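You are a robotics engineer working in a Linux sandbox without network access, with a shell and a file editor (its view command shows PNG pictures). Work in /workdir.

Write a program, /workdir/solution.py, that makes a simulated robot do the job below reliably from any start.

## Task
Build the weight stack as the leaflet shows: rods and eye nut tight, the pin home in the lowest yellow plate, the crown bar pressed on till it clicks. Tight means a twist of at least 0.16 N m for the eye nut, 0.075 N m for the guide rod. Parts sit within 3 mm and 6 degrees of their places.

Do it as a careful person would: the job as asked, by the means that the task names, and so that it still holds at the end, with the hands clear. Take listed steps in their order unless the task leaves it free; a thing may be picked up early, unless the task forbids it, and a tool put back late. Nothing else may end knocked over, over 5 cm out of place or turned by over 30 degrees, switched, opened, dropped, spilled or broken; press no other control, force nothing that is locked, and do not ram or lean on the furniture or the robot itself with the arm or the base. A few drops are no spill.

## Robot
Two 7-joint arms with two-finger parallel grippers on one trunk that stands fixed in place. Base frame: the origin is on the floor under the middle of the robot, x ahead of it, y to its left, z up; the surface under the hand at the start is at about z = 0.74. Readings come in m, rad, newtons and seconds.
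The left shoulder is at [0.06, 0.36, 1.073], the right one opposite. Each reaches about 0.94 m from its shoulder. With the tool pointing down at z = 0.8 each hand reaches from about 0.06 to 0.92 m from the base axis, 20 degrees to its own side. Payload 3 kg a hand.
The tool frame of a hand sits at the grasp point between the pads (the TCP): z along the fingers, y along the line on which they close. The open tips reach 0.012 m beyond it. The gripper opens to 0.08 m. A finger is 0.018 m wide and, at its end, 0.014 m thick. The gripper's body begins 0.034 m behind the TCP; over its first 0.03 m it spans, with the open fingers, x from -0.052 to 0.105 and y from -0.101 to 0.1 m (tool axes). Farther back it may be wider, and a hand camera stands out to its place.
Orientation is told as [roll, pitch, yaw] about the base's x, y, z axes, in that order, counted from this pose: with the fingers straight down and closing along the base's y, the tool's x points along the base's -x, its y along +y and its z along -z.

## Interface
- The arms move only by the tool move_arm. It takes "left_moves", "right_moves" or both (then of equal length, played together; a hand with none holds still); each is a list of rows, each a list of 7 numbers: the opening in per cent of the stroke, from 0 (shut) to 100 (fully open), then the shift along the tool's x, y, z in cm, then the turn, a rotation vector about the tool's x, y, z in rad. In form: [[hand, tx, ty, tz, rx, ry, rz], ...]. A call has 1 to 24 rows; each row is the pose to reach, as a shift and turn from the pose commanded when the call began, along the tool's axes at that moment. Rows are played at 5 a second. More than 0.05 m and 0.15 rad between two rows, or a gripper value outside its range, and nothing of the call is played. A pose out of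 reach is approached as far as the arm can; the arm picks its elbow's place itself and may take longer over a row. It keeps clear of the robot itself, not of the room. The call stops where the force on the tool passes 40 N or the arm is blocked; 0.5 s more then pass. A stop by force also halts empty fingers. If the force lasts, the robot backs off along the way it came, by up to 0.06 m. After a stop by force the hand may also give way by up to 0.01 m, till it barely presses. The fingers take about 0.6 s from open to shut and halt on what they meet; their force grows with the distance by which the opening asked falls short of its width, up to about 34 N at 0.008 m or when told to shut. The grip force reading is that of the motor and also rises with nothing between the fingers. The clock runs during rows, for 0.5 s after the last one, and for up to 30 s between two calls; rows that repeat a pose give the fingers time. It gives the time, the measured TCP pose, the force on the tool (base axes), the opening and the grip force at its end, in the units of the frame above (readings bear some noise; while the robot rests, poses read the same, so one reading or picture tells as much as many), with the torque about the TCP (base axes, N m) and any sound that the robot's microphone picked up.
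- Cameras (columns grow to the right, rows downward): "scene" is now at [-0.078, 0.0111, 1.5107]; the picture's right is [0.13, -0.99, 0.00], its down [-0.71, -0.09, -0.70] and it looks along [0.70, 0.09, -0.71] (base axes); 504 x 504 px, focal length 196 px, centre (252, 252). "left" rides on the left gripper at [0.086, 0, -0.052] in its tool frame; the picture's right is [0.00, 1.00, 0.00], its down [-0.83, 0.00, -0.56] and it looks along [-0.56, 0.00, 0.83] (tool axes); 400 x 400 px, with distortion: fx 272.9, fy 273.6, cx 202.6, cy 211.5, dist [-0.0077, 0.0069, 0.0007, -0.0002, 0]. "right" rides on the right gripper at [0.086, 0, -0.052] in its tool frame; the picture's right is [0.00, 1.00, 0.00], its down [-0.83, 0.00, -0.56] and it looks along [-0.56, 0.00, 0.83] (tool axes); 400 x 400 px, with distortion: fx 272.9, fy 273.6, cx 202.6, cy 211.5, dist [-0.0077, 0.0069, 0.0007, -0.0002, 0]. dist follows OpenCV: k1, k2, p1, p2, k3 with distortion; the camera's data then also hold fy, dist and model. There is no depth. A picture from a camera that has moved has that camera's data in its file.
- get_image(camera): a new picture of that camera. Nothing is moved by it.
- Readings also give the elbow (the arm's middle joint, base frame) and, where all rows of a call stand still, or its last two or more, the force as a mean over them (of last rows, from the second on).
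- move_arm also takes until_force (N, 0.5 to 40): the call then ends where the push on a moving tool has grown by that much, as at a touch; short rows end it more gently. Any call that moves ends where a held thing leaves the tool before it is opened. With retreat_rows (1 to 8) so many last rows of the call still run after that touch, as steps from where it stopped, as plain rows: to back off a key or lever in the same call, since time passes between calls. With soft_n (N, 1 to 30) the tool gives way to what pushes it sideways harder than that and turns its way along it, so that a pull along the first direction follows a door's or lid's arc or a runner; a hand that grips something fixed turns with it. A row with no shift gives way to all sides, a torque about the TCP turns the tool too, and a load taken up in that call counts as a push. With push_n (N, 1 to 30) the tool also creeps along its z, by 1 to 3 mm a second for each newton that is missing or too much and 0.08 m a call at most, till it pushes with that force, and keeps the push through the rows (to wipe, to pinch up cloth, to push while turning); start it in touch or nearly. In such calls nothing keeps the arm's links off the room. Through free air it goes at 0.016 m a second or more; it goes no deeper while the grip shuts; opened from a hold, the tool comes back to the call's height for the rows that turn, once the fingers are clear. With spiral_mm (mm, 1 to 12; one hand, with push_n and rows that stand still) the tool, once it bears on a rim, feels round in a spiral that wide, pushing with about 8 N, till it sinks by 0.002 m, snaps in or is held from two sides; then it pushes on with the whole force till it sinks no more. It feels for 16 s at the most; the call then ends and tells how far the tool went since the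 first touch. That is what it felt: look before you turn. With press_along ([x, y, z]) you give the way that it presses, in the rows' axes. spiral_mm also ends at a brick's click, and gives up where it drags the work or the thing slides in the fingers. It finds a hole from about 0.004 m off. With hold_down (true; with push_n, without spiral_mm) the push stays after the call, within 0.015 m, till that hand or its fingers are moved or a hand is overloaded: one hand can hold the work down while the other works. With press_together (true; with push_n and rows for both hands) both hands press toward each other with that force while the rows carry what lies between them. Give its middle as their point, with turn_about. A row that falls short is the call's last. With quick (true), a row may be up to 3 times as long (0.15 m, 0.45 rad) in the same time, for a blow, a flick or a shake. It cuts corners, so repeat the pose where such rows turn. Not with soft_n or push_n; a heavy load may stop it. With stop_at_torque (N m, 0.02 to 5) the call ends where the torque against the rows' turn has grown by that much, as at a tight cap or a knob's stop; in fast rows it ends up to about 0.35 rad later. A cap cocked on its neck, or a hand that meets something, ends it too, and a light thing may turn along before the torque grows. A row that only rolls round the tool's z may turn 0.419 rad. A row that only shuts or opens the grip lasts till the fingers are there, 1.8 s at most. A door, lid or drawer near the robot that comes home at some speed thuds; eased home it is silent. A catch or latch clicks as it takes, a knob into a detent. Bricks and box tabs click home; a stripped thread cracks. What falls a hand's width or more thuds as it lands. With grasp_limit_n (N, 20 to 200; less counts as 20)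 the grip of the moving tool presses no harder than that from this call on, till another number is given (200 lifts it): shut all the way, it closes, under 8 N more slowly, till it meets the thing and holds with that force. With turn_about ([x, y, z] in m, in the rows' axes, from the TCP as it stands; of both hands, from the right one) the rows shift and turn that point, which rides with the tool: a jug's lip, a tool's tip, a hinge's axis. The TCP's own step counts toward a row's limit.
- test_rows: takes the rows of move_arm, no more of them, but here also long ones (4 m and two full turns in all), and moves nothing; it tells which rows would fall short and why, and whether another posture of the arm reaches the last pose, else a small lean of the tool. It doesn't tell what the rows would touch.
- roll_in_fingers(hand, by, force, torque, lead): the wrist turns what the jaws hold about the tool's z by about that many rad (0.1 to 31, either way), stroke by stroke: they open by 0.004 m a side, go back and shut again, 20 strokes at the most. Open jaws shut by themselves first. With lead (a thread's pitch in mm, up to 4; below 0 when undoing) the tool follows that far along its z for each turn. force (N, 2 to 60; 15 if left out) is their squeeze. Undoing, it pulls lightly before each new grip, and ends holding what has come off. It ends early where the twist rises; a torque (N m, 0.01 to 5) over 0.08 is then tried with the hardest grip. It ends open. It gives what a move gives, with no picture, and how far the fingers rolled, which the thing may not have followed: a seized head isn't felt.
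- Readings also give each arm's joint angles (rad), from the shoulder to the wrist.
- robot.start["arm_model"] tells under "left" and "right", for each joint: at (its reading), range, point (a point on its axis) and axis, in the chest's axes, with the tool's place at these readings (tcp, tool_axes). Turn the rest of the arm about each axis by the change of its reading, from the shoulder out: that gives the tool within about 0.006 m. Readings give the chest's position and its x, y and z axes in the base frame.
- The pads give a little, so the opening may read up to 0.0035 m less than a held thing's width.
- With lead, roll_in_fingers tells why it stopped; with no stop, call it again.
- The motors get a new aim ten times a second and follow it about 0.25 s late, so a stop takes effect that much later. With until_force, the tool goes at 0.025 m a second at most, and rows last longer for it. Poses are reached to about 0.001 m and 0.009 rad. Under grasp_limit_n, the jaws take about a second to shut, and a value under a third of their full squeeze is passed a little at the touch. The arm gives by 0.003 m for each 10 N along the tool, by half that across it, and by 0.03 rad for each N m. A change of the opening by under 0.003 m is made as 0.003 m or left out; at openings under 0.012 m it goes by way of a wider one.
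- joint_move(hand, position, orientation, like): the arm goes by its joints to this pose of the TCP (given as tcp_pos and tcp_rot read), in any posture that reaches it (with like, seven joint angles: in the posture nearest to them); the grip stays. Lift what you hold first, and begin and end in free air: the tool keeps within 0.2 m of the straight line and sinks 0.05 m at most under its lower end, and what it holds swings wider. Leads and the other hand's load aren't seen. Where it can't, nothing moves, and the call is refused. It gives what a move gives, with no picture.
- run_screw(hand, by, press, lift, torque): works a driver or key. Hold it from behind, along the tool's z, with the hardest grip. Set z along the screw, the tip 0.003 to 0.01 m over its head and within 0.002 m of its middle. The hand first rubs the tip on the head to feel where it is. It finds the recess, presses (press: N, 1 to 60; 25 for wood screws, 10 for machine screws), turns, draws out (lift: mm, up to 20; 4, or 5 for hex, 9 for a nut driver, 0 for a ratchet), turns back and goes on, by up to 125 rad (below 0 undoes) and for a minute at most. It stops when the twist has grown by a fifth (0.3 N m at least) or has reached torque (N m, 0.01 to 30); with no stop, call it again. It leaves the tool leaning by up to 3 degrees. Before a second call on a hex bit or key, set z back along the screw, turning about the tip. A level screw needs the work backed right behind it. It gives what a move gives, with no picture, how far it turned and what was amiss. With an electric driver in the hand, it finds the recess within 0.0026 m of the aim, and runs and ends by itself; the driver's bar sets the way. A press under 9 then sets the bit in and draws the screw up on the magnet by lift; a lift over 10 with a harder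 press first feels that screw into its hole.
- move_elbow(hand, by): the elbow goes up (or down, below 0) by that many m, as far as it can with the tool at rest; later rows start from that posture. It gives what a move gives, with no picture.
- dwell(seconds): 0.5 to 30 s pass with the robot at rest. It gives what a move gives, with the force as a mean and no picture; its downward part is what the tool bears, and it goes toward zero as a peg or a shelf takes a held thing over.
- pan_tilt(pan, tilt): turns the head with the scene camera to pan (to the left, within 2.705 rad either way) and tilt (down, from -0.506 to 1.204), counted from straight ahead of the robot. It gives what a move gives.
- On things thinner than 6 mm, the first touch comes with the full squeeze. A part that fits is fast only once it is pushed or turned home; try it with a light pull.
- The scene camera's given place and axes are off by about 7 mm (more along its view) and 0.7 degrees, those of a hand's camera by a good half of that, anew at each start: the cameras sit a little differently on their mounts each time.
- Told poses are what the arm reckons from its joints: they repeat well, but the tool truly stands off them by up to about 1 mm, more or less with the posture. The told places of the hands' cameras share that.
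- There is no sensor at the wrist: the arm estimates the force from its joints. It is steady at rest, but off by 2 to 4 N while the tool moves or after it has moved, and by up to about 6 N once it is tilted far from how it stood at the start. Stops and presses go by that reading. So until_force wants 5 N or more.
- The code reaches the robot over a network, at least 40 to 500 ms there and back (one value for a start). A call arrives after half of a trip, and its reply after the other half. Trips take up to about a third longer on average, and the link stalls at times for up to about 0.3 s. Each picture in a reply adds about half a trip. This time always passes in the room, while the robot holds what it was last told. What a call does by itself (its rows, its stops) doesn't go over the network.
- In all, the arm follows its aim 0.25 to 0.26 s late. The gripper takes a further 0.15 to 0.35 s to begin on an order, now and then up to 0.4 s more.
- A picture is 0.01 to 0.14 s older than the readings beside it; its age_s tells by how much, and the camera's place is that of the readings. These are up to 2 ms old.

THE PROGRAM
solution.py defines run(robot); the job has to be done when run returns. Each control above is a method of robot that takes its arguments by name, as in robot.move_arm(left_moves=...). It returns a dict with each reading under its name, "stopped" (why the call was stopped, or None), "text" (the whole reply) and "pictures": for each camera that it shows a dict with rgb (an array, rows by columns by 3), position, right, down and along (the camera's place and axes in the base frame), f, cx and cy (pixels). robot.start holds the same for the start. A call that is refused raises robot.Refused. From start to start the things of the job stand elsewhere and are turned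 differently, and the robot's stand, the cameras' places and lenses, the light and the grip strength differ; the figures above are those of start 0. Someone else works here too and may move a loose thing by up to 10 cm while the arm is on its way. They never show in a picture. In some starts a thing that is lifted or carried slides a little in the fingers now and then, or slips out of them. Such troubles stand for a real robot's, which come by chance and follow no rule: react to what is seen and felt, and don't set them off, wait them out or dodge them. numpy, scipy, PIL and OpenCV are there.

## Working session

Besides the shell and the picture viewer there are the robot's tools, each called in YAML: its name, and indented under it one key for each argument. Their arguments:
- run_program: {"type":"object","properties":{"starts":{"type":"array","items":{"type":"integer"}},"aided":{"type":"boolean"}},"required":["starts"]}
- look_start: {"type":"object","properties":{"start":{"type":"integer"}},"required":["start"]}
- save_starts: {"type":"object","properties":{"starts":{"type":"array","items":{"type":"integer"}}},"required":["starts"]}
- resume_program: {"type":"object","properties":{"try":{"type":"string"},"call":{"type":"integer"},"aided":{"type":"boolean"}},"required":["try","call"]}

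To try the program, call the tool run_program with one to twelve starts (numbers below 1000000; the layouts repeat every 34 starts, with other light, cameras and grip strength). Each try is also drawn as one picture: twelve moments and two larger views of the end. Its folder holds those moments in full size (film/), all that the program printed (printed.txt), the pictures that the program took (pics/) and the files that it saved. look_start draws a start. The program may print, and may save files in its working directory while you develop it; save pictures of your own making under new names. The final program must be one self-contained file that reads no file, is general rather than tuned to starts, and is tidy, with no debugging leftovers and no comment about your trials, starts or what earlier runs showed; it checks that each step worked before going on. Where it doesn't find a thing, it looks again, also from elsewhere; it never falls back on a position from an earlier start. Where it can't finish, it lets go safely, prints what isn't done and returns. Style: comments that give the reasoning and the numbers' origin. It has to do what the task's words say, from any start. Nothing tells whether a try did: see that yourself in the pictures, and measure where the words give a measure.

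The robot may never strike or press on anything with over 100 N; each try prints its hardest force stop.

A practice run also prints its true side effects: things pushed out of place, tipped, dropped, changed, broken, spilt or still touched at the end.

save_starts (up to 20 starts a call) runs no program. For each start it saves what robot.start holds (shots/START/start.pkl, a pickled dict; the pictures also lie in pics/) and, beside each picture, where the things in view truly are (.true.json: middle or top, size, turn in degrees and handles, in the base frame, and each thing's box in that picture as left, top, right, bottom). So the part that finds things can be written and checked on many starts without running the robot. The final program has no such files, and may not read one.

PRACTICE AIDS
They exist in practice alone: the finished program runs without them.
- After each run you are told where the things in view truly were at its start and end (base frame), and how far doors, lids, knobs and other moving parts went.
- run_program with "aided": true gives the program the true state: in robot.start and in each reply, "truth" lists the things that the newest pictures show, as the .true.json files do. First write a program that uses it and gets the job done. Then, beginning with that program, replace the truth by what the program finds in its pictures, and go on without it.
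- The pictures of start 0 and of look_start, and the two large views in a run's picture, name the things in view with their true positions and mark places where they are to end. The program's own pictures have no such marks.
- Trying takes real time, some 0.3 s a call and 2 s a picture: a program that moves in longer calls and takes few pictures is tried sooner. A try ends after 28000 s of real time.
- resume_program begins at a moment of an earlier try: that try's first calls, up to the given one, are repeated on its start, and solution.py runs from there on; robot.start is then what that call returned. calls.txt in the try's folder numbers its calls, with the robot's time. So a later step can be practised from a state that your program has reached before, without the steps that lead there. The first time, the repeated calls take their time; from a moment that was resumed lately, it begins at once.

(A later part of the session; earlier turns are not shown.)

```bash
cd /workdir && cat src/l_steps.py
```

```text
# ----------------------------------------------------------------------------------------------
# The leaflet's steps
# ----------------------------------------------------------------------------------------------
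# The tool's yaw from the rods' line within which the hand's body sinks between the rods.
WINDOW = 0.87


class Builder(Fitting):
    """Each step has two halves: entering the part, and driving it home. The second can be repeated."""

    free_strokes = 0  # half turns that the nut can still make before it may seat

    def enter_rod(self, arm, goal):
        foot = apply(goal, -(ROD_LENGTH - 0.011) * EZ)  # the mouth of the hole

        def upright(height):
            """The tool's pose with the rod upright and its end so high over the mouth."""
            P = arm.aim @ arm.held
            return frame(foot + (ROD_LENGTH + height) * EZ, EZ, P[:3, 0]) @ inv(arm.held)

        self.travel(arm, *[pose(foot + 0.025 * EZ - R @ apply(arm.held, -ROD_LENGTH * EZ), R)
                           for R in (rot(a * EZ) @ DOWN for a in (0, 0.5, -0.5))])
        arm.way_out = arm.aim
        arm.check_hold()
        self.regard(arm, [arm.look()])
        arm.settle(upright(0.01), MM)
        self.line_up(arm, [self.base] + self.built("rod"), foot, foot + 0.04 * EZ, 0.22, (1.0, 0.8))
        # Pictures tell the height of the rod's end least well, so that is felt on the plate beside the hole.
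        tip = apply(arm.held, -ROD_LENGTH * EZ)
        rim = self.poke(arm, pose(0.011 * unit((self.base.p - foot) * (1, 1, 0))) @ upright(0.008), tip)
        LOG("rim", (rim - 0.008) * 1000)
        self.find_thread(arm, upright(0.011 - rim), tip, 0.003)
        self.start_thread(arm, min(2.6, arm.q[6] - arm.chain.low[6] - 0.2))
        rod = arm.thing
        arm.release(0.035)
        rod.T = shift(z=0.007) @ goal

    def tighten_rod(self, arm, rod, goal):
        """The rod may have swung in the hand, so it is taken anew with the tool along it."""
        yaw = yaw_of(arm.T) - np.pi if norm(arm.T[:3, 3] - rod.p) < 0.05 else 0
        self.grasp(arm, rod, tool_pose(rod.p - 0.024 * EZ, yaw), 0.035, 0.06 * EZ)
        arm.thing, rod.T = None, goal
        # 0.13 N m leaves a margin over the task's 0.075. The thread takes six turns, a call about three.
        if not any(arm.roll(31, 0.13) for _ in range(4)):
            raise Trouble("the rod does not come tight")
        arm.jaws(0.035)
        arm.leave()

    def thread(self, arm, goal, entry, depth):
        """Set the held part over the rods, `entry` above its place. Returns the tool's pose `depth` lower."""
        thing, rods = arm.thing, self.built("rod")
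        spins = np.arange(16) * np.pi / 8 if thing.part is BUFFER else (0, np.pi)
        places = [shift(z=entry) @ goal @ turn(z=a) for a in spins]
        bare = Space(arm, self.around(), arm.opening + 0.014)

        def over(P, y):
            return shift(z=0.055) @ P @ inv(arm.held) @ shift(y=y)

        def sinks(P):
            return bare.hand(shift(z=-depth) @ P @ inv(arm.held)) >= -0.003

        self.park(self.other(arm))
        # The camera goes to the arm's own side, which leaves the other side to the other hand.
        for P in sorted(places, key=lambda P: -arm.sign * (P @ inv(arm.held))[1, 0]):
            if sinks(P) and self.reach(arm, [over(P, 0.04)]) is not None:
                break
        else:
            raise Trouble(f"no way to bring the {thing.kind} over the rods")
        arm.play([arm.aim])
        arm.check_hold()
        views, hidden = [arm.look()], []
        self.regard(arm, views)
        if not sinks(P):
            raise Trouble(f"the {thing.kind} has swung too far in the hand")
        for k, y in enumerate((0.04, -0.04)):
            if apart(arm.aim, over(P, y)) > 0.004:
                arm.go(over(P, y), hold=2)
                views[k:] = [arm.look()]
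            hidden += [s.moved(arm.T) for s in arm.load]
        arm.check_hold()
        self.anchor(views, [Thing("rod", ROD_TOP, t.T) for t in rods], np.append(goal[:2, 3], rods[0].p[2]), hidden)
        self.regard(arm, views[1:])
        G = P @ inv(arm.held)
        arm.go(shift(z=0.02) @ G, 0.02, hold=0)
        arm.way_out = arm.aim
        arm.settle(G, point=apply(arm.held, -0.131 * EZ * (thing.part is HEAD)))
        return shift(z=-depth) @ G

    def enter_on_rods(self, arm, goal):
        """A plate or buffer goes from 10 mm over the rods' tops to well down their shafts."""
        self.sink(arm, self.thread(arm, goal, self.built("rod")[0].p[2] + 0.010 - goal[2, 3], 0.041))
        arm.thing.entered = True

    def enter_head(self, arm, goal):
        # The stem's end, 131 mm down, enters the stack before the plate meets the rods.
        self.sink(arm, self.thread(arm, goal, 0.127, 0.067))
        arm.thing.entered = True

    def let_slide(self, arm, thing, goal):
        """A rubber buffer is left to slide down its rod; if it has stuck, it is led down."""
        if not arm.thing:
            return self.hand_down(arm, thing, goal)
        arm.release(0.04)
        thing.T = goal
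        arm.leave(shift(z=0.07) @ arm.aim)

    def hand_down(self, arm, thing, goal):
        """The hand from above cannot follow a plate down the rods, so the other takes it by its end."""
        helper, reach = self.other(arm), 0.058
        if thing.part is BUFFER:
            helper, reach = self.left if goal[1, 3] > self.base.p[1] else self.right, 0.008
        if arm.thing:
            thing.T = arm.T @ arm.held
        else:
            self.park(self.other(helper))
        outward, helper.grip = goal[:3, 0] * np.sign(goal[1, 0]) * helper.sign, 0.05
        space = Space(helper, self.around(thing) + [self.other(helper).bare()], helper.grip)
        for lean in (0.26, 0.17, 0.08):
            G = frame(thing.p + reach * outward + 0.004 * EZ, -np.cos(lean) * outward - np.sin(lean) * EZ, EZ)
            if space.hand(G) >= -0.003 and self.reach(helper, [pose(0.07 * outward) @ G]) is not None:
                break
        else:
            raise Trouble(f"the {helper.side} hand cannot get at the {thing.kind}")
        helper.way_out = helper.aim
        helper.go(G, 0.015)
        helper.jaws(KINDS["buffer"].squeeze * (thing.part is BUFFER))
        LOG("helper grip", helper.opening, helper.squeeze, helper.force)
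        if arm.thing:
            arm.release(0.05)
            arm.leave(shift(z=0.08) @ arm.aim)
        # Down to 3 mm over its place, or as far as the table lets the hand go.
        space, q, drop = Space(helper, self.around(thing), 0.05), helper.q, 0
        while drop < thing.p[2] - goal[2, 3] - 0.0045:
            q = helper.chain.inverse(shift(z=-drop - 0.003) @ G, q)
            if q is None or space.clearance(q) < -0.002:
                break
            drop += 0.003
        helper.way_out, thing.T = None, goal
        try:
            helper.feel(shift(z=-drop) @ helper.aim, 14)
            LOG("lowered", helper.T[2, 3] - 0.004 - goal[2, 3], helper.force)
        finally:
            helper.jaws(0.05)
            helper.by(0.07 * outward + 0.02 * EZ, hold=1)
        return helper.look()

    def slide_pin(self, arm, goal):
        """Slide the held pin in as far as the hand's body allows. True if that is all the way; else it is let go."""
        pin, space = arm.thing, Space(arm, self.around(), 0.034)
        outs = np.arange(0, 0.025, MM)
        out = next((d for d in outs if space.hand(goal @ shift(x=-d) @ inv(arm.held)) >= -0.002), outs[-1])
        LOG("slide pin", out)
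        self.sink(arm, goal @ shift(x=-max(out, 0.003)) @ inv(arm.held), goal[:3, 0])
        pin.entered = True
        if out > 0:
            arm.release(0.034)
            # Its knob droops by the play in the hole, much less once the tip has reached the far wall.
            pin.T = goal @ shift(x=0.011) @ turn(y=-np.interp(out, (0.012, 0.018), (0.04, 0.13))) @ shift(x=-0.011 - out)
        return out == 0

    def enter_pin(self, arm, goal):
        def out_by(length):
            return goal @ shift(x=-length) @ inv(arm.held)

        self.park(self.other(arm))
        self.travel(arm, out_by(0.065), out_by(0.08))
        arm.way_out = arm.aim
        arm.check_hold()
        arm.settle(out_by(0.05), MM)
        hole = apply(goal, 0.011 * EX)
        self.line_up(arm, self.built("red", "yellow", "green"), hole, apply(goal, -0.012 * EX), 0.22, (1.1, 0.9))
        arm.settle(out_by(0.042), point=apply(arm.held, PIN_TIP * EX))
        self.slide_pin(arm, goal)

    def push_pin(self, arm, pin, goal):
        """Taken anew and leaning back by 32 degrees, the hand can follow the knob right up to the plate."""
        way = goal[:3, 0]

        def short(T):
            return (goal[:3, 3] - T[:3, 3]) @ way

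        for _ in range(3):
            if not arm.thing:
                G = tool_pose(apply(pin.T, (-0.015, 0, 0.005)), yaw_of(pin.T), -0.55 - np.clip(pin.T[2, 0], 0, 0.05))
                self.grasp(arm, pin, G, 0.034, 0.02 * EZ - 0.05 * way)
                arm.settle(pose(-way * short(pin.T)) @ goal @ inv(arm.held))
            if self.slide_pin(arm, goal):
                break
        else:
            raise Trouble("the hand cannot follow the pin home")
        for force in (8, 14, 20):
            arm.feel(pose(way * (short(arm.aim @ arm.held) + 0.012)) @ arm.aim, force, 0.002)
            LOG("pin push", ((arm.T @ arm.held)[:3, 3] - goal[:3, 3]) * 1000, arm.force)
            if force > 8 and short(arm.T @ arm.held) < 0.002:
                break
        arm.release(0.034)
        pin.T = goal
        arm.leave()

    def enter_nut(self, arm, goal):
        """The thread takes six turns: begun at this angle, the ring comes home inside the window."""
        nut, mouth, rods = arm.thing, goal[:3, 3] + 0.012 * EZ, yaw_of(self.base.T)

        def upright(height, yaw):
            P = frame(goal[:3, 3] + height * EZ, EZ, (tool_pose(mouth, rods + yaw) @ arm.held)[:3, 0])
            return P @ inv(arm.held)

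        self.park(self.other(arm))
        self.travel(arm, upright(0.06, np.pi / 2))
        arm.way_out = arm.aim
        arm.check_hold()
        arm.settle(upright(0.018, np.pi / 2), MM)
        found = self.line_up(arm, self.built("head", "rod"), mouth, mouth, 0.25, (1.25, 1.05), NUT_COLLAR)
        # On the stud's top the nut is 11 mm above its place.
        self.find_thread(arm, upright(0.014, 0.25), apply(arm.held, -COLLAR * EZ), 0.003)
        self.start_thread(arm, 0.25 + WINDOW)
        nut.T, self.free_strokes = flat(*apply(found, goal[:3, 3]), rods - WINDOW), 11

    def tighten_nut(self, arm, nut, goal):
        """Half a turn at a time, since the jaws can only hold the ring by its flat sides.

        Over the rods the hand's body lets the pads reach just the ring's top. That runs the nut down,
        but the final twist wants the deeper grip that the window between the rods allows.
        """
        rods, top, stud = yaw_of(self.base.T), self.built("rod")[0].p[2], np.append(nut.p[:2], goal[2, 3])

        def hand(yaw, depth):
            return tool_pose((*stud[:2], top - depth), rods + yaw)

        def swing(start, end, depth, step):
            arm.play([hand(a, depth) for a in np.linspace(start, end, int(abs(end - start) / step) + 2)])

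        def hand_yaw():
            return wrap(yaw_of(arm.T) - np.pi - rods)

        def take_ring(yaw, depth):
            arm.way_out = hand(yaw, 0.005)
            arm.jaws(0.016)
            swing(hand_yaw(), yaw, 0.017, 0.4)
            if not arm.feel(hand(yaw, depth), 8, 0.004):
                raise Trouble("the fingers came down on the nut's ring")
            arm.jaws(0)
            LOG("ring", yaw, arm.opening, arm.force, (arm.T[:3, 3] - goal[:3, 3]) * 1000, arm.q[6])
            if not 0.004 < arm.opening < 0.012:
                raise Trouble("the fingers missed the nut's ring")

        if not arm.thing:
            self.park(*self.arms)
            arm.grip = 0.016
            self.travel(arm, hand(0, 0.005))
        arm.thing, tight = None, 0
        for _ in range(22):
            yaw = (yaw_of(nut.T) - rods + WINDOW - 0.2) % np.pi - WINDOW + 0.2
            inside = yaw < WINDOW + 0.05
            if not tight:
                take_ring(yaw, 0.040 if inside and not self.free_strokes else 0.0315)
            if self.free_strokes:
                self.free_strokes -= 1
                swing(yaw, -WINDOW, 0.0315, 0.25)
            else:
                # 0.22 N m leaves a margin over the task's 0.16. The pads wind up, so it is asked for twice.
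                by = 0.2 if tight else min(1.5, yaw + WINDOW if inside else yaw - WINDOW)
                tight = tight + 1 if arm.roll(by, 0.22) else 0
                LOG("roll", yaw, by, hand_yaw(), tight, arm.opening, arm.T[2, 3] - top)
            nut.T = flat(*stud, rods + hand_yaw())
            if tight == 2:
                arm.jaws(0.016)
                arm.leave(shift(z=0.07) @ arm.aim)
                return
        raise Trouble("the nut does not come tight")

    def enter_crown(self, arm, goal):
        self.left.clicked = self.right.clicked = False
        # It rests on the spigots' catches 2 mm above its place.
        self.sink(arm, self.thread(arm, goal, 0.015, 0.011))
        arm.thing.entered = True

    def press_crown(self, arm, crown, goal):
        if not arm.thing:
            self.grasp(arm, crown, tool_pose(crown.p + 0.004 * EZ, yaw_of(self.base.T)), 0.05, 0.05 * EZ)
        for force in (8, 15, 22, 28, 34, 34):
            clicked = self.left.clicked or self.right.clicked  # one more push after the click makes sure of both rods
            # The arm gives by half a millimetre for each newton.
            arm.feel(shift(z=goal[2, 3] - 0.022 - (arm.aim @ arm.held)[2, 3]) @ arm.aim, force, 0.0015)
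            LOG("crown push", ((arm.T @ arm.held)[:3, 3] - goal[:3, 3]) * 1000, arm.force)
            if clicked:
                break
        else:
            raise Trouble("the crown bar does not click")
        arm.release(0.05)
        crown.T = goal
        arm.leave(shift(z=0.05) @ arm.aim)

    def lose(self, thing):
        thing.lost, thing.entered = thing.p, False
        if thing.part in (ROD, HEAD):  # it may have dropped back into its fixture
            thing.T = thing.resting

    def clear_hands(self):
        """Get the hands out of tight places, letting go of what is in its hole or is not held well."""
        def let_go(arm):
            thing = arm.thing
            if thing and not thing.entered and thing is not self.other(arm).thing:
                thing.T, arm.thing = arm.T @ arm.held, None
                self.lose(thing)
            arm.release(min(STROKE, arm.opening + 0.012))

        for arm in self.arms:
            arm.play([arm.aim])
            if not arm.thing and arm.squeeze > 2 or arm.thing and (arm.thing.entered or not arm.holds()):
                let_go(arm)
        if self.left.thing and self.left.thing is self.right.thing:
            let_go(self.right if self.left.holds_upright() else self.left)
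        for arm in sorted(self.arms, key=lambda arm: arm.thing is not None):
            if not arm.leave(until_force=15):
                let_go(arm)
                arm.leave()

    def recover(self, kind=None, thing=None, place=HERE):
        """After trouble: empty the hands, and find again what they have lost."""
        self.clear_hands()
        goal = self.base.T @ place
        # What slipped over its place may well have gone in.
        if thing and thing.lost is not None and norm((thing.lost - goal[:3, 3])[:2]) < 0.03:
            thing.lost, thing.entered, thing.T = None, True, goal
        for arm in self.arms:
            if arm.thing and not (arm.thing.kind == kind and arm.thing.part in (ROD, HEAD) and arm.holds_upright()):
                self.put_aside(arm)
        self.park(*self.arms)
        for lost in [t for t in self.things if t.lost is not None]:
            self.seek(lost)
        for fallen in self.lying():
            if fallen.kind != kind and fallen.askew and norm(fallen.p - self.base.p) < 0.2 and fallen in self.things:
                self.shift_part(fallen)

    def step(self, kind, place, enter, drive, thing=None):
        """Build in a part of this kind, or go on with the given one."""
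        troubled = thing is not None
        for _ in range(10):
            try:
                if troubled:
                    self.recover(kind, thing, place)
                if self.drift > 0.003 or troubled:
                    self.drift = 0.0
                    self.follow_base()
                goal = self.base.T @ place
                if troubled and thing and thing.entered:
                    if self.sits(thing, goal) and drive in (self.hand_down, self.let_slide):
                        break
                    if not thing.entered:
                        self.lose(thing)
                        self.seek(thing)
                if thing and thing.entered:
                    arm = self.free_arms(goal[:3, 3])[0]
                else:
                    arm = self.fetch(kind)
                    thing = arm.thing
                    if thing.part in (ROD, HEAD, NUT) and not arm.holds_upright():
                        arm = self.pass_over(arm)
                    enter(arm, goal)
                if self.sits(thing, goal, drive(arm, thing, goal)):
                    break
                thing.entered = True
                raise Trouble("it is not seen at its place")
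            except Trouble as trouble:
                LOG("TROUBLE", kind, trouble)
                print(f"{kind}: {trouble}; trying again")
                troubled = True
        else:
            raise Hopeless(f"the {kind} could not be put in its place")
        thing.built = True

    def keep_pin_home(self):
        """Nothing holds the pin in its hole, so it is looked at again in each later picture of the stack."""
        goal = self.base.T @ PIN_PLACE
        for pin in self.built("pin"):
            pin.built = False
            try:
                pin.built = self.sits(pin, goal, self.latest)
            except Trouble as trouble:
                print(f"looking at the pin: {trouble}")
            if not pin.built:
                print("the pin is not seen home any more")
                pin.entered = True
                self.step("pin", PIN_PLACE, self.enter_pin, self.push_pin, pin)

    def plan(self):
        steps = [("rod", T, self.enter_rod, self.tighten_rod) for T in ROD_PLACES]
        steps += [("buffer", T, self.enter_on_rods, self.let_slide) for T in LOW_BUFFERS]
        steps += [(colour, T, self.enter_on_rods, self.hand_down) for colour, T in zip(COLOURS, PLATE_PLACES)]
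        steps += [("head", HEAD_PLACE, self.enter_head, self.hand_down), ("pin", PIN_PLACE, self.enter_pin, self.push_pin),
                  ("nut", NUT_PLACE, self.enter_nut, self.tighten_nut)]
        steps += [("buffer", T, self.enter_on_rods, self.let_slide) for T in HIGH_BUFFERS]
        return steps + [("crown", CROWN_PLACE, self.enter_crown, self.press_crown)]

    def prepare(self):
        for troubled in range(6):
            try:
                if troubled:
                    self.recover()
                return self.clear_site()
            except Trouble as trouble:
                LOG("TROUBLE", trouble)
                print(f"clearing the site: {trouble}; trying again")

    def rack_rod(self, arm):
        """Put an upright rod back into the free hole of its holder."""
        holes = [self.all("holder")[0].T @ T for T in RACKED]
        hole = max(holes, key=lambda T: min((norm(t.p - T[:3, 3]) for t in self.loose("rod")), default=0))
        G = frame(hole[:3, 3], EZ, (arm.aim @ arm.held)[:3, 0]) @ inv(arm.held)
        arm.way_out = self.travel(arm, shift(z=0.07) @ G)
        self.sink(arm, shift(z=0.002) @ G)
        arm.release(0.035)
        arm.leave()

    def wind_up(self):
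        """Leave nothing in the hands, and the hands clear of everything."""
        for _ in range(3):
            try:
                self.clear_hands()
                for arm in (arm for arm in self.arms if arm.thing):
                    self.rack_rod(arm) if arm.thing.part is ROD and arm.holds_upright() else self.put_aside(arm)
                return self.park(*self.arms)
            except Trouble as trouble:
                print(f"clearing the hands: {trouble}")


def run(robot):
    builder = Builder(robot)
    try:
        builder.survey()
        builder.prepare()
        for step in builder.plan():
            builder.step(*step)
            builder.keep_pin_home()
    except (Hopeless, Trouble) as reason:
        print(f"Giving up: {reason}.")
    builder.wind_up()
    undone = [f"{n} x {k.name}" for k in KINDS.values() if (n := k.count - len(builder.built(k.name)))]
    print("Not built in: " + ", ".join(undone) if undone else "The weight stack is built.")
```

```bash
cd /workdir && cat src/e_arm.py src/f_motion.py
```

```text
# ----------------------------------------------------------------------------------------------
# The arms
# ----------------------------------------------------------------------------------------------
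STROKE = 0.08


def between(A, B, t):
    return pose(A[:3, 3] + t * (B[:3, 3] - A[:3, 3]), A[:3, :3] @ rot(t * rotvec(inv(A) @ B)))


def ramp(A, B, step, angle=0.14):
    """Poses from A (left out) to B, no more than step and angle apart."""
    n = max(1, int(np.ceil(max(norm(B[:3, 3] - A[:3, 3]) / step, norm(rotvec(inv(A) @ B)) / angle))))
    return [between(A, B, k / n) for k in range(1, n + 1)]


def apart(A, B):
    """One number for how far two poses differ; a radian counts as 0.1 m."""
    return norm(A[:3, 3] - B[:3, 3]) + 0.1 * norm(rotvec(inv(A) @ B))


class Trouble(Exception):
    """A move did not go as planned; the step is begun again."""


class Arm:
    def __init__(self, robot, side):
        self.robot, self.side = robot, side
        self.sign = 1 if side == "left" else -1
        self.chain = Chain(robot.start, side)
        self.fix = HERE  # corrects the camera's mount
        self.bias = np.zeros(3)  # brings this arm's reckoning into line with the other's
        self.wood = None
        self.grip = STROKE  # the opening asked for
        self.thing, self.held = None, None  # what the hand holds, and its pose in the tool's frame
        self.way_out = None  # in a tight place: the pose to which the hand can back out straight
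        self.clicked = False
        self.failures = []  # poses at which, or on the way to which, there was trouble
        # High up before its own shoulder a hand is out of the way of everything.
        self.home = tool_pose((0.38, self.sign * 0.42, 1.08))
        self.home_posture = self.chain.postures(self.home)[0]
        self.mate = None  # the other arm, imagined at its home
        self.read(robot.start)
        self.aim = self.T  # the pose commanded last: rows count from it

    @property
    def load(self):
        return [s.moved(self.held) for s in self.thing.bulk] if self.thing else []

    def read(self, reply):
        key = self.side + "_"
        roll, pitch, yaw = reply[key + "tcp_rot"]
        self.T = tool_pose(reply[key + "tcp_pos"] + self.bias, yaw, pitch, roll)
        self.q = np.array(reply[key + "joint angles"])
        self.opening, self.squeeze = reply[key + "gripper_width"], reply[key + "grasp_force"]
        self.force, self.torque = np.array(reply[key + "force"]), np.array(reply[key + "wrist_torque"])
        self.text = reply["text"]
        self.clicked |= "snap" in self.text or "click" in self.text
        return reply

    def call(self, control, **arguments):
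        try:
            return self.read(control(**arguments))
        except self.robot.Refused as refusal:
            raise Trouble(f"{self.side} arm: {refusal}") from None

    def rows(self, poses):
        percent = float(np.clip(self.grip / STROKE * 100, 0, 100))
        steps = [inv(self.aim) @ P for P in poses]
        return [[percent, *map(float, D[:3, 3] * 100), *map(float, rotvec(D))] for D in steps]

    def play(self, poses, **options):
        """Play poses as rows. False if a touch or twist that was asked for ended them."""
        feeling = {"until_force", "stop_at_torque", "spiral_mm"} & set(options)
        while poses:
            n = 1
            while n < min(24, len(poses)) and norm(rotvec(inv(self.aim) @ poses[n])) < 3.0:
                n += 1
            stopped = self.call(self.robot.move_arm, **{self.side + "_moves": self.rows(poses[:n])}, **options)["stopped"]
            played, poses = [self.aim] + poses[:n], poses[n:]
            short = "out of reach" in self.text
            if "on the row's line" in self.text:
                line_ = [between(A, B, t) for A, B in zip(played, played[1:]) for t in np.linspace(0, 1, 12)]
                self.aim = min(line_, key=lambda P: apart(P, self.T))
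            elif stopped or short or "push_n" in options or "soft_n" in options:
                self.aim = self.T
            else:
                self.aim = played[-1]
            if (short and apart(self.T, played[-1]) > 0.004) or "left the tool" in self.text or (stopped and not feeling):
                raise Trouble(f"{self.side} arm: {stopped or 'a pose was out of reach'}")
            if stopped:
                return False
        return True

    def go(self, target, step=0.045, hold=1, **options):
        return self.play(ramp(self.aim, target, step) + [target] * hold, **options)

    def by(self, d, step=0.02, hold=0, **options):
        return self.go(pose(d) @ self.aim, step, hold, **options)

    def feel(self, target, force=8, step=0.005):
        """Move slowly to target. False if the tool met something on the way."""
        return self.go(target, step, until_force=force)

    def settle(self, target, within=0.3 * MM, point=(0, 0, 0)):
        """Joint friction leaves the tool up to 1 mm short: aim beyond by what that point of it misses."""
        self.go(target, 0.015, hold=2)
        for _ in range(3):
            missing = apply(target, point) - apply(self.T, point)
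            if norm(missing) < within:
                return
            self.by(0.8 * missing, hold=2)

    def jaws(self, opening):
        self.grip = opening
        try:
            self.play([self.aim] * 2)
        except Trouble:  # the jolt of the jaws' first touch can end the call early
            LOG("jaws stopped", self.side, self.opening, self.squeeze, self.force)
            self.play([self.aim] * 2)

    def take(self, thing, squeeze=0.0):
        """Shut the jaws on the thing; they bring its middle onto their own."""
        self.jaws(squeeze)
        self.thing, self.held = thing, inv(self.T) @ thing.T
        self.held[1, 3] = 0

    def release(self, opening):
        if self.thing:
            self.thing.T = self.T @ self.held
        self.thing = None
        self.jaws(opening)

    def leave(self, to=None, **options):
        """Back out without turning. False if a touch that was asked for ended that."""
        self.way_out = self.way_out if to is None else to
        if self.way_out is not None and self.by(self.way_out[:3, 3] - self.aim[:3, 3], **options):
            self.way_out = None
        return self.way_out is None

    def roll(self, by, torque):
        """Screw in what is between the jaws (the threads are M8, pitch 1.25 mm). True once it is that tight."""
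        self.call(self.robot.roll_in_fingers, hand=self.side, by=float(by), force=30, torque=torque, lead=1.25)
        self.aim, self.grip = self.T, self.opening
        return "rose to the torque" in self.text

    def swing_home(self):
        """Go home by the joints. That also brings back the posture for which the ways are planned."""
        LOG("swing home", self.side, self.q - self.home_posture)
        self.call(self.robot.joint_move, hand=self.side, position=(self.home[:3, 3] - self.bias).tolist(),
                  orientation=[0.0, 0.0, 0.0], like=self.home_posture.tolist())
        LOG("   swung", self.q - self.home_posture, (self.T - self.home)[:3, 3])
        self.aim = self.T

    def shuns(self, T):
        """Where the arm has met something that it did not foresee, it does not go again."""
        return any(apart(T, P) < 0.008 for P in self.failures)

    def look(self):
        picture = self.robot.get_image(camera=self.side)["pictures"][self.side]
        view = View(picture, self.opening, self.bias, self.fix)
        view.wood = self.wood
        return view

    def solids(self):
        return [box(2 * b[3:6], b[:3]).moved(self.T) for b in hand_boxes(self.opening)]

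    def holds(self):
        # The pads give, so the opening reads up to 3.5 mm short; the nut's collar reads up to 2.3 mm more.
        widths = {"head": (0.036, 0.012), "nut": (0.006, 0.0205, 0.022)}.get(self.thing.kind, [KINDS[self.thing.kind].width])
        return self.squeeze > 2 and any(-0.0037 < self.opening - w < 0.002 for w in widths)

    def holds_upright(self):
        """Whether the part hangs from the hand as it is to stand in the stack."""
        return self.held[2, 2] < -0.7

    def check_hold(self):
        if not self.holds():
            LOG("bad hold", self.thing.kind, self.side, self.opening, self.squeeze, self.T[:3, 3])
            raise Trouble(f"the {self.side} hand does not hold the {self.thing.kind} as it should")

    def bare(self, q=None):
        """The same arm imagined without its load, and in another posture if one is given."""
        twin = copy.copy(self)
        twin.thing = None
        if q is not None:
            twin.q, twin.T = q, self.chain.forward(q)[0]
        return twin

    def points(self):
        """The arm as an obstacle to the other one."""
        balls = [np.append(c[:3] + t * (c[3:6] - c[:3]), c[6])
                 for c in self.chain.capsules(self.q)[0] for t in np.linspace(0, 1, 8)]
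        return np.vstack(balls + [cloud(self.solids() + [s.moved(self.T) for s in self.load], 0.012)])
# ----------------------------------------------------------------------------------------------
# What is where, and ways through it
# ----------------------------------------------------------------------------------------------
TABLE = 0.74


class Thing:
    def __init__(self, kind, part, T):
        self.kind, self.part, self.T = kind, part, T
        self.bulk = getattr(part, "bulk", part.solids)
        self.skin = cloud(self.bulk, {"clutter": 0.012, "wall": 0.04}.get(kind, 0.006))
        self.resting = T  # how it lay when it was last picked up
        self.entered = False  # in its hole or on its rods, so that it can be let go
        self.built = False  # finished, and seen in its place
        self.lost = None  # where it left the hand, as long as it has not been seen again
        self.share = 0.0  # how well the pictures showed it when it was found

    def at(self, T):
        """The same thing imagined at another pose."""
        twin = copy.copy(self)
        twin.T = T
        return twin

    @property
    def p(self):
        return self.T[:3, 3]

    @property
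    def top(self):
        return self.points()[:, 2].max()

    @property
    def standing(self):
        """Whether a rod or the head plate offers its top to a hand."""
        return self.part in (ROD, HEAD) and self.T[2, 2] > 0.3

    @property
    def upended(self):
        """Whether a part has come to stand on an edge or end."""
        return abs(self.T[2, 2]) < 0.6 if self.part in (PLATE, CROWN, BUFFER, PIN) else self.standing and self.T[2, 2] < 0.9

    @property
    def askew(self):
        """Whether a part lies in any other way than flat on the table."""
        if self.part is NUT:
            return self.p[2] > TABLE + 0.016
        return self.part in (ROD, HEAD) or self.T[2, 2] < 0.998 or abs(self.p[2] - TABLE - KINDS[self.kind].height) > 0.003

    def solids(self):
        return [s.moved(self.T) for s in self.part.solids]

    def points(self):
        return np.column_stack([apply(self.T, self.skin[:, :3]), self.skin[:, 3]])


class Space:
    """The obstacles as one arm meets them, with its present opening and load.

    A clearance is by how much the arm keeps more than the wanted distance from them.
    """

    def __init__(self, arm, things, opening=None, load=()):
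        self.chain = arm.chain
        self.opening = arm.opening if opening is None else opening
        self.load = load
        points = np.vstack([np.zeros((0, 4))] + [t.points() for t in things])
        self.points = points[points[:, 2] > TABLE + 2 * MM]
        # Sorted into cubes of 30 mm, only the points near a link need be looked at.
        cubes = np.floor(self.points[:, :3] / 0.03)
        _, first, self.cube = np.unique(cubes @ (1, 300, 90000), return_index=True, return_inverse=True)
        self.middles, self.radii = (cubes[first] + 0.5) * 0.03, np.full(len(first), 0.026)
        np.maximum.at(self.radii, self.cube, 0.026 + self.points[:, 3])

    def near(self, gaps):
        """The points of those cubes whose middles have such gaps to a thing that they may touch it."""
        close = gaps < self.radii
        return self.points[close[self.cube]] if close.any() else self.points[:0]

    def hand(self, T):
        boxes, back = hand_boxes(self.opening), inv(T)
        lowest = T[2, 3] + boxes[:, :3] @ T[2, :3] - boxes[:, 3:6] @ np.abs(T[2, :3])
        least = (lowest - TABLE - np.where(boxes[:, 6] > 0.002, boxes[:, 6], 0)).min()
        middles = apply(back, self.middles)
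        gaps = np.linalg.norm(middles - (0, 0, -0.07), axis=1) - 0.15
        gaps[gaps < self.radii] = box_gaps(middles[gaps < self.radii], boxes).min(1) - 0.006
        near = self.near(gaps)
        least = (box_gaps(apply(back, near[:, :3]), boxes) - boxes[:, 6] - near[:, 3:]).min(initial=least)
        for solid in self.load:
            near, placed = self.near(solid.distance(middles) - 0.008), solid.moved(T)
            least = min(least, placed.T[2, 3] - solid.half @ np.abs(placed.T[2, :3]) - TABLE - 0.008)
            least = (placed.distance(near[:, :3]) - near[:, 3] - 0.008).min(initial=least)
        return min(float(least), 0.001)

    def clearance(self, q):
        capsules, T = self.chain.capsules(q)
        a, b, need = capsules[:, :3], capsules[:, 3:6], capsules[:, 6] + capsules[:, 7]
        least = min(self.hand(T), (np.minimum(a[:, 2], b[:, 2]) - need - TABLE).min())
        for k, gaps in enumerate((segment_gaps(self.middles[:, None], a, b) - need).T):
            near = self.near(gaps)
            if len(near):
                least = min(least, (segment_gaps(near[:, :3], a[k], b[k]) - near[:, 3]).min() - need[k])
        return float(least)

    def straight(self, q, target, least=0.0):
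        """The posture at the end of a straight move to target, if the arm gets there clear."""
        for T in ramp(self.chain.forward(q)[0], target, 0.02):
            q = self.chain.inverse(T, q)
            if q is None or self.clearance(q) < least:
                return None
        return q

    def sweep(self, a, b, least):
        """Poses on the way from posture a to b with all joints turning evenly, if it is clear."""
        A, B = self.chain.forward(a)[0], self.chain.forward(b)[0]
        n = int(max(norm(A[:3, 3] - B[:3, 3]) / 0.015, np.abs(a - b).max() / 0.1)) + 1
        order = sorted(range(1, n + 1), key=lambda k: -(k & -k))  # coarse first, to fail early
        if any(self.clearance(a + (b - a) * k / n) < least for k in order):
            return None
        return [self.chain.forward(a + (b - a) * k / n)[0] for k in range(1, n + 1)]

    def raised(self, q, z):
        """The posture lifted to the height z, drawn in where the arm's length asks for it."""
        T = self.chain.forward(q)[0]
        if T[2, 3] >= z:
            return q
        inward = unit((self.chain.points[1] - T[:3, 3]) * (1, 1, 0))
        for drawn in (0, 0.03, 0.07, 0.12):
            up = self.chain.inverse(pose((z - T[2, 3]) * EZ + drawn * inward) @ T, q)
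            if up is not None:
                return up
        return None

    def route(self, a, b):
        """Poses from posture a to b: direct, else over the things in between."""
        ends = [min(0, self.clearance(q) - 0.001) for q in (a, b)]
        for z in (0, 0.86, 0.94, 1.05, 1.13, 1.26):
            stops = [a, self.raised(a, z), self.raised(b, z), b]
            if any(q is None for q in stops):
                continue
            legs = []
            least = [ends[0], min(ends[0] * (stops[1] is a), ends[1] * (stops[2] is b)), ends[1]]
            for k in (1, 0, 2):
                legs.append([] if stops[k] is stops[k + 1] else self.sweep(stops[k], stops[k + 1], least[k]))
                if legs[-1] is None:
                    break
            else:
                return legs[1] + legs[0] + legs[2]
        return None


def thinned(start, poses, step=0.045, angle=0.135):
    """As few of the poses as keep each row within the robot's limits."""
    out = [start]
    for T, ahead in zip(poses, poses[1:] + [None]):
        if ahead is None or norm(ahead[:3, 3] - out[-1][:3, 3]) > step or norm(rotvec(inv(out[-1]) @ ahead)) > angle:
            out += ramp(out[-1], T, step + 0.002, angle + 0.005)
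    return out[1:]
```

```bash
cd /workdir && cat src/h_planning.py src/d_kinematics.py
```

```text
# ----------------------------------------------------------------------------------------------
# Choosing grips
# ----------------------------------------------------------------------------------------------
HOVER = 0.04
TIP_GAP = 2.5 * MM  # between the fingertips and the table: the arm is good to about 1.5 mm


def tip_drop(pitch):
    """How far the fingers' lowest corner lies under the TCP."""
    return 0.012 * np.cos(pitch) + 0.009 * abs(np.sin(pitch))


class Grip:
    """A tool pose on a part. A `fitting` grip serves to build the part in, others only to move it."""

    def __init__(self, T, openings, cost, fitting, up=EZ):
        self.T, self.openings, self.cost, self.fitting = T, openings, cost, fitting
        self.hover = pose(HOVER * up)  # from the grip to where the hand waits over it
        self.arm, self.opening, self.above = None, None, None


def ground_of(thing):
    """The frame, z up, of the surface on which a part lies, under the place where it is gripped."""
    if thing.part is NUT:
        return thing.T @ inv(NUT_RESTS[int(thing.T[2, 2] < 0.9)])
    if thing.part in (ROD, HEAD):  # the rod's middle, or the stem close by the head plate
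        axis = thing.T[:3, 2]
        return frame(thing.p - axis * (0.032 if thing.part is HEAD else ROD_LENGTH / 2), EZ - axis[2] * axis, axis) @ shift(z=-0.006)
    return thing.T @ shift(z=-KINDS[thing.kind].height)


def top_grips(thing):
    """The grips from above on an upright rod, head plate or nut."""
    # 24 mm down one rod the hand's body still clears the top of the other one in the holder.
    heights, opening, count = {ROD: ((-0.024,), 0.035, 8), HEAD: ((0.004, 0.009), 0.05, 2), NUT: ((RING_AT + 0.0175,), 0.018, 2)}[thing.part]
    return sorted((Grip(thing.T @ pose(z * EZ, rot(a * EZ) @ DOWN), (opening,), abs(np.sin(a)) + abs(z), True)
                   for z in heights for a in np.arange(count) * 2 * np.pi / count), key=lambda g: g.cost)


def grips(thing):
    """The grips on a loose part, best first.

    Leaning the hand gains reach (0.08 m at 30 degrees) and gets it out from under other things.
    """
    if thing.standing or thing.upended:
        return top_grips(thing) if thing.standing else []
    ground, width = ground_of(thing), KINDS[thing.kind].width
    pitches = (0, 0.15, -0.15, 0.3, -0.33, 0.45, 0.6, 0.75)
    out = []

    def add(x, y, yaw, pitch, cost, fitting, z=None, width=width):
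        cost += abs(pitch) + 2 * (not fitting)
        for higher in (0, 0.003) if thing.askew else (0,):
            T = ground @ tool_pose((x, y, higher + (z or TIP_GAP + tip_drop(pitch))), yaw, pitch)
            out.append(Grip(T, (width + 0.012, width + 0.006), cost + 100 * higher, fitting, ground[:3, 2]))
        if z is None and not thing.askew:
            # Wide open and to one side: the closing jaws then slide the part over to the middle.
            aside = (STROKE - width) / 2 - 0.003
            out.extend(Grip(T @ shift(y=y), (STROKE,), cost + 0.5, fitting) for y in (-aside, aside))

    for a, pitch in itertools.product((0, np.pi), pitches):
        if thing.part is BUFFER:
            for b in np.arange(8) * np.pi / 8:
                add(0, 0, a + b, pitch, 0.02 * abs(wrap(a + b + yaw_of(ground))), True)
        elif thing.part is PIN:
            add(-0.003, 0, a, pitch, 0, False)
        elif thing.part is NUT and thing.T[2, 2] > 0.9:
            add(0, 0, a, pitch, 0, pitch == 0, COLLAR + RING_AT + 0.0175, 0.006)
        elif thing.part is NUT:
            # By the collar, the camera on the side of the mouth: that leaves the ring to the other hand.
            add(0, 0.003, a - np.pi / 2, pitch, 0, a == 0 and -0.2 < pitch < 0.4)
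        elif thing.part is ROD:
            for x in (0, 0.02, -0.02, -0.04, 0.04, 0.07, -0.07):
                add(x, 0, a, pitch, 12 * abs(x), -0.05 < x < 0.03 and abs(pitch) < 0.4)
        elif thing.part is HEAD:
            # Leaning toward the stem's end, the hand leaves the plate's edge to the other one.
            for x in (0, -0.005):
                add(x, 0, a, pitch, 12 * abs(x) - 2 * abs(pitch), a == 0 and 0.1 < pitch < 0.4)
        else:
            for x in (0, 0.02, -0.02, 0.035, -0.035, 0.052, -0.052):
                add(x, 0, a, pitch, 12 * abs(x), x == 0 and abs(pitch) < 0.2)
    # The pin goes into the stack held far back, by a hand that leans back as far as its camera may over the table.
    for pitch in (-0.4, -0.33) if thing.part is PIN else ():
        add(-0.012, 0, 0, pitch, 2 * pitch, True)
    return sorted(out, key=lambda g: g.cost)


def plan_grip(arms, candidates, things, routed=True, least=0.0):
    """The first of the candidates that an arm can come down on, and get to from its home, clear of the things."""
    spaces = {arm: Space(arm, things + [arm.mate]) for arm in arms}
    for grip in candidates:
        for arm in sorted(arms, key=lambda arm: arm.chain.stretch(grip.T)):
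            space = spaces[arm]
            if arm.chain.stretch(grip.T) > 1 or arm.shuns(grip.T) or arm.shuns(grip.hover @ grip.T):
                continue
            for space.opening in grip.openings:
                if space.hand(grip.T) < least:
                    continue
                for q in arm.chain.postures(grip.T):
                    above = space.straight(q, grip.hover @ grip.T, least) if space.clearance(q) >= least else None
                    if above is not None and space.clearance(above) >= 0 and (not routed or space.route(arm.home_posture, above)):
                        grip.arm, grip.opening, grip.above = arm, space.opening, above
                        return grip
                break
    return None


def presses(arm, thing):
    """Tool poses that set the shut fingertips, or one open finger, on top of a part to drag it."""
    out, top = [], thing.top
    if thing.part is NUT:  # the finger would slide off its round collar, but it nests in the ring
        thing = thing.at(thing.T @ shift(z=RING_AT + 0.002))
        top = thing.p[2] + 0.003
    outward = np.arctan2(*(thing.p - arm.chain.points[1])[1::-1])
    places = (0, 0.028, -0.028, 0.055, -0.055) if isinstance(thing.part, Bar) else (0,)
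    leans = [(0, 0)] + list(itertools.product((0.15, 0.3, 0.45, 0.6, 0.8), (0, 0.5, -0.5, 1, -1, 1.6, -1.6)))
    for (lean, way), spin, finger in itertools.product(leans, np.arange(12) * np.pi / 6, (0, 1, -1)):
        R = rot((outward + way) * EZ) @ rot(-lean * EY) @ rot(spin * EZ) @ DOWN
        tips = CORNERS[1::2] * (0.009, 0.007 if finger else 0.014, 0.012) + finger * (STROKE / 2 + 0.007) * EY
        corners = tips @ R.T
        touching = corners[corners[:, 2] < corners[:, 2].min() + MM].mean(0)
        for x in places:
            T = pose(np.append(apply(thing.T, x * EX)[:2], top) - touching, R)
            if arm.chain.stretch(T) < 1:
                cost = 12 * abs(x) + 0.3 * lean + 0.1 * abs(way) + 0.1 * abs(np.sin(2 * spin)) + 0.2 * abs(finger)
                out.append(Grip(T, (STROKE * abs(finger),), cost, False))
                out[-1].along = x
    return out


def towed(T, along, step):
    """Where a part at T ends when its point `along` from the middle is dragged by `step`.

    A bar swings in like a trailer whose axle lies beyond its middle, at (length squared / 12) / along.
    """
    if along == 0:
        return pose(step) @ T
    hitch, axle = apply(T, along * EX) + step, apply(T, -(0.13 ** 2 / 12) / along * EX)
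    way = unit(hitch - axle) * np.sign(along)
    return frame(hitch - along * way, EZ, way)


def plan_drag(arms, thing, things, area):
    """A press on the part, and the tool's path to where a hand can grip the part.

    Where no press gets that far, the path ends with the part as near to the robot as may be.
    """
    if thing.askew:
        return None
    spaces = {arm: Space(arm, things + [arm.mate]) for arm in arms}
    around = spaces[arms[0]].points
    around = around[(around[:, 2] < thing.top + 0.01) & (np.linalg.norm(around[:, :3] - thing.p, axis=1) < 0.36)]
    known = {}

    def room(T):
        gaps = [(s.distance(around[:, :3]) - around[:, 3]).min(initial=1) for s in thing.at(T).solids()]
        return min(*gaps, T[0, 3] - area[0] - 0.05, area[1] - T[0, 3] - 0.05, T[1, 3] - area[2], area[3] - T[1, 3] - 0.05, 0.008)

    def grippable(T):
        key = round(T[0, 3] / 0.012), round(T[1, 3] / 0.012), round(yaw_of(T) / 0.2)
        if key not in known:
            known[key] = plan_grip(arms, grips(thing.at(T)), things + [thing.at(T)], False) is not None
        return known[key]

    def far(T):
        ends = apply(T, np.outer((-1, 1), 0.05 * EX) if isinstance(thing.part, Bar) else np.zeros((1, 3)))
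        return min(norm((end - arm.chain.points[1])[:2]) for arm in arms for end in ends)

    def paths(space, press):
        """Shortest first, the paths (tool pose, part pose) on which both stay clear."""
        queue = [(0, (0, 0), [(press.T, thing.T)], space.chain.inverse(press.T, press.above))]
        seen = {(0, 0)}
        while queue:
            length, node, path, q = heapq.heappop(queue)
            yield path
            for d in sorted(itertools.product((-1, 0, 1), repeat=2), key=norm):
                ahead, step = (node[0] + d[0], node[1] + d[1]), 0.015 * np.array([*d, 0])
                tool, part = pose(step) @ path[-1][0], towed(path[-1][1], press.along, step)
                if ahead in seen or length > 0.2 or room(part) < room(path[-1][1]):
                    continue
                seen.add(ahead)
                there = space.chain.inverse(tool, q) if space.chain.stretch(tool) < 1 and space.hand(tool) >= 0 else None
                if there is not None and space.clearance(there) >= 0:
                    heapq.heappush(queue, (length + norm(step), ahead, path + [(tool, part)], there))

    best, tried = (far(thing.T) - 0.015, None), 0
    for arm, press in sorted(((arm, g) for arm in arms for g in presses(arm, thing)), key=lambda c: c[1].cost):
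        spaces[arm].opening = press.openings[0]
        if spaces[arm].hand(shift(z=-0.004) @ press.T) < 0 or plan_grip([arm], [press], things) is None:
            continue
        for path in paths(spaces[arm], press):
            tried += 1
            if len(path) > 2 and grippable(path[-2][1]) and grippable(path[-1][1]):
                return press, path[1:], True
            if far(path[-1][1]) < best[0]:
                best = far(path[-1][1]), (press, path[1:], False)
        if tried > 1500:
            break
    return best[1]
# ----------------------------------------------------------------------------------------------
# A model of each arm, to foresee reach, joint limits and where the links will be
# ----------------------------------------------------------------------------------------------
def cross(a, b):
    return np.array([a[1] * b[2] - a[2] * b[1], a[2] * b[0] - a[0] * b[2], a[0] * b[1] - a[1] * b[0]])


class Chain:
    def __init__(self, start, side):
        model = start["arm_model"][side]
        chest = pose(start["chest position"], np.array(start["chest axes"]).T)
        self.q0 = np.array(model["at"])
        self.low, self.high = np.array(model["range"]).T
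        self.points = apply(chest, model["point"])
        self.axes = unit(np.array(model["axis"]) @ chest[:3, :3].T)
        axes = Rotation.from_matrix(np.array(model["tool_axes"]).T).as_matrix()
        self.tool = chest @ pose(model["tcp"], axes)
        self.sign = 1 if side == "left" else -1

    def forward(self, q):
        """The tool's pose, and a point on each joint's axis with that axis."""
        R, t = np.eye(3), np.zeros(3)
        points, axes = np.empty((7, 3)), np.empty((7, 3))
        for i in range(7):
            points[i], axes[i] = R @ self.points[i] + t, R @ self.axes[i]
            R = R @ rot(self.axes[i] * (q[i] - self.q0[i]))
            t = points[i] - R @ self.points[i]
        return pose(t, R) @ self.tool, points, axes

    def inverse(self, T, seed, rounds=25):
        """The joint angles near `seed` that reach T, elbow up as the robot keeps it, or None."""
        q = np.array(seed, float)
        low, high = self.low + JOINT_MARGIN, self.high - JOINT_MARGIN
        low[3], low[5] = STRETCHED, min(WRIST_BENT, q[5])
        for _ in range(rounds):
            now, points, axes = self.forward(q)
            error = np.concatenate([T[:3, 3] - now[:3, 3], 0.3 * rotvec(T[:3, :3] @ now[:3, :3].T)])
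            lever = now[:3, 3] - points
            J = np.vstack([np.cross(axes, lever).T, 0.3 * axes.T])
            # A seventh, weak equation keeps the elbow in the upright plane through shoulder and wrist.
            aside = unit(cross(EZ, points[4] - points[1]))
            swing = np.zeros(7)
            swing[:3] = np.cross(axes[:3], points[3] - points[:3]) @ aside
            J = np.vstack([J, 0.03 * swing])
            off = (points[3] - points[1]) @ aside
            if norm(error) < 0.5 * MM and abs(off) < 0.02:
                break
            step = np.linalg.solve(J.T @ J + 2e-5 * np.eye(7), J.T @ np.append(error, -0.03 * off))
            q = np.clip(q + step * min(1, 0.5 / max(np.abs(step).max(), 1e-9)), low, high)
        return q if norm(error) < 1.0 * MM else None

    def stretch(self, T):
        """How far out the wrist is at T, as a share of the most that the arm can do."""
        return norm(T[:3, 3] - 0.207 * T[:3, 2] - self.points[1]) / 0.805

    def seeds(self, T, twists):
        """Rough postures for T, one for each twist of the forearm."""
        to = T[:3, 3] - 0.207 * T[:3, 2] - self.points[1]
        for twist in twists:
            far = np.hypot(to[0], to[1])
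            q = np.array([-self.sign * np.arctan2(to[1], to[0]), 2.4 * (far - 0.48), 0,
                          np.clip(2.3 - 2.8 * (far - 0.48), 1.0, 2.8), twist, 0.9, 0])
            now, _, axes = self.forward(q)
            x = T[:3, 0] - now[:3, 2] * (now[:3, 2] @ T[:3, 0])
            roll = np.arctan2(cross(now[:3, 0], x) @ axes[6], now[:3, 0] @ x)
            middle = (self.low[6] + self.high[6]) / 2
            q[6] = np.clip(middle + wrap(roll - middle), self.low[6] + 0.2, self.high[6] - 0.2)
            yield q

    def postures(self, T, twists=(0,)):
        found = [self.inverse(T, seed) for seed in self.seeds(T, twists)] if self.stretch(T) < 1 else []
        return [q for q in found if q is not None]

    def capsules(self, q):
        """The links as rows (end, end, radius, wanted clearance), and the tool's pose."""
        T, points, axes = self.forward(q)
        shoulder, elbow, wrist = points[1], points[3], points[4]
        back = axes[4] * np.sign(axes[4] @ (elbow - wrist))
        inner = -self.sign * axes[5]  # the forearm's side plate stands out toward the other arm
        p, z = T[:3, 3], T[:3, 2]
        rows = [(shoulder, elbow, 0.075, 0.03),
                (elbow, wrist + 0.25 * back, 0.07, 0.03),
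                (wrist + 0.30 * back, wrist + 0.13 * back, 0.06, 0.02),
                (wrist + 0.2 * back + 0.035 * inner, wrist + 0.08 * inner, 0.052, 0.018),
                (wrist, p - 0.207 * z, 0.055, 0.012),
                (p - 0.245 * z, p - 0.135 * z, 0.047, 0.008),
                (apply(T, (0.03, 0, -0.085)), apply(T, (0.08, 0, -0.06)), 0.008, 0.006)]
        return np.array([[*a, *b, r, c] for a, b, r, c in rows]), T


JOINT_MARGIN = 0.08
STRETCHED = 0.56  # the elbow's angle below which the robot lets rows fall short (0.46), with a margin
WRIST_BENT = 0.15  # with the wrist straighter than this, the robot may pass over to another posture


@functools.lru_cache(16)
def hand_boxes(opening):
    """The gripper as rows (middle, half size, wanted clearance) in the tool's frame."""
    rows = [(0, 0, -0.092, 0.029, 0.103, 0.058, 0.006),  # body
            (-0.040, 0, -0.061, 0.012, 0.018, 0.018, 0.005),  # the small box on its back
            (0.086, 0, -0.0525, 0.019, 0.016, 0.0185, 0.006)]  # camera
    for s in (-1, 1):
        rows += [(0, s * (opening / 2 + 0.007), 0.0015, 0.009, 0.007, 0.0105, 0.002),
                 (0, s * (opening / 2 + 0.016), -0.0215, 0.0105, 0.011, 0.0125, 0.002)]
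    return np.array(rows)


CORNERS = np.array(list(itertools.product((-1, 1), repeat=3)))


def segment_gaps(points, a, b):
    d, along = points - a, b - a
    t = np.clip((d * along).sum(-1) / (along * along).sum(-1), 0, 1)
    return np.linalg.norm(d - t[..., None] * along, axis=-1)


def box_gaps(points, boxes):
    d = np.abs(points[:, None] - boxes[:, :3]) - boxes[:, 3:6]
    return np.linalg.norm(np.maximum(d, 0), axis=-1) + np.minimum(d.max(-1), 0)


def cloud(solids, step=0.006):
    """Rows (point, radius) that stand for the solids' surfaces."""
    out = [np.zeros((0, 4))]
    for solid in solids:
        half, radius = solid.half, 0.0
        if solid.round and half[2] > half[0]:
            radius, n = half[0], int(2 * half[2] / step) + 2
            points = np.linspace(-1, 1, n)[:, None] * (half[2] - 0.7 * radius) * EZ
        else:
            axes = [np.linspace(-h, h, int(np.ceil(2 * h / step)) + 1) for h in half]
            points = np.stack(np.meshgrid(*axes), -1).reshape(-1, 3)
            points = points[(np.abs(points) > half - 1e-6).any(1)]
            if solid.round:
                points[:, :2] *= np.minimum(1, half[0] / np.hypot(points[:, 0], points[:, 1]).clip(1e-9))[:, None]
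        out.append(np.column_stack([apply(solid.T, points), np.full(len(points), radius)]))
    return np.vstack(out)
```

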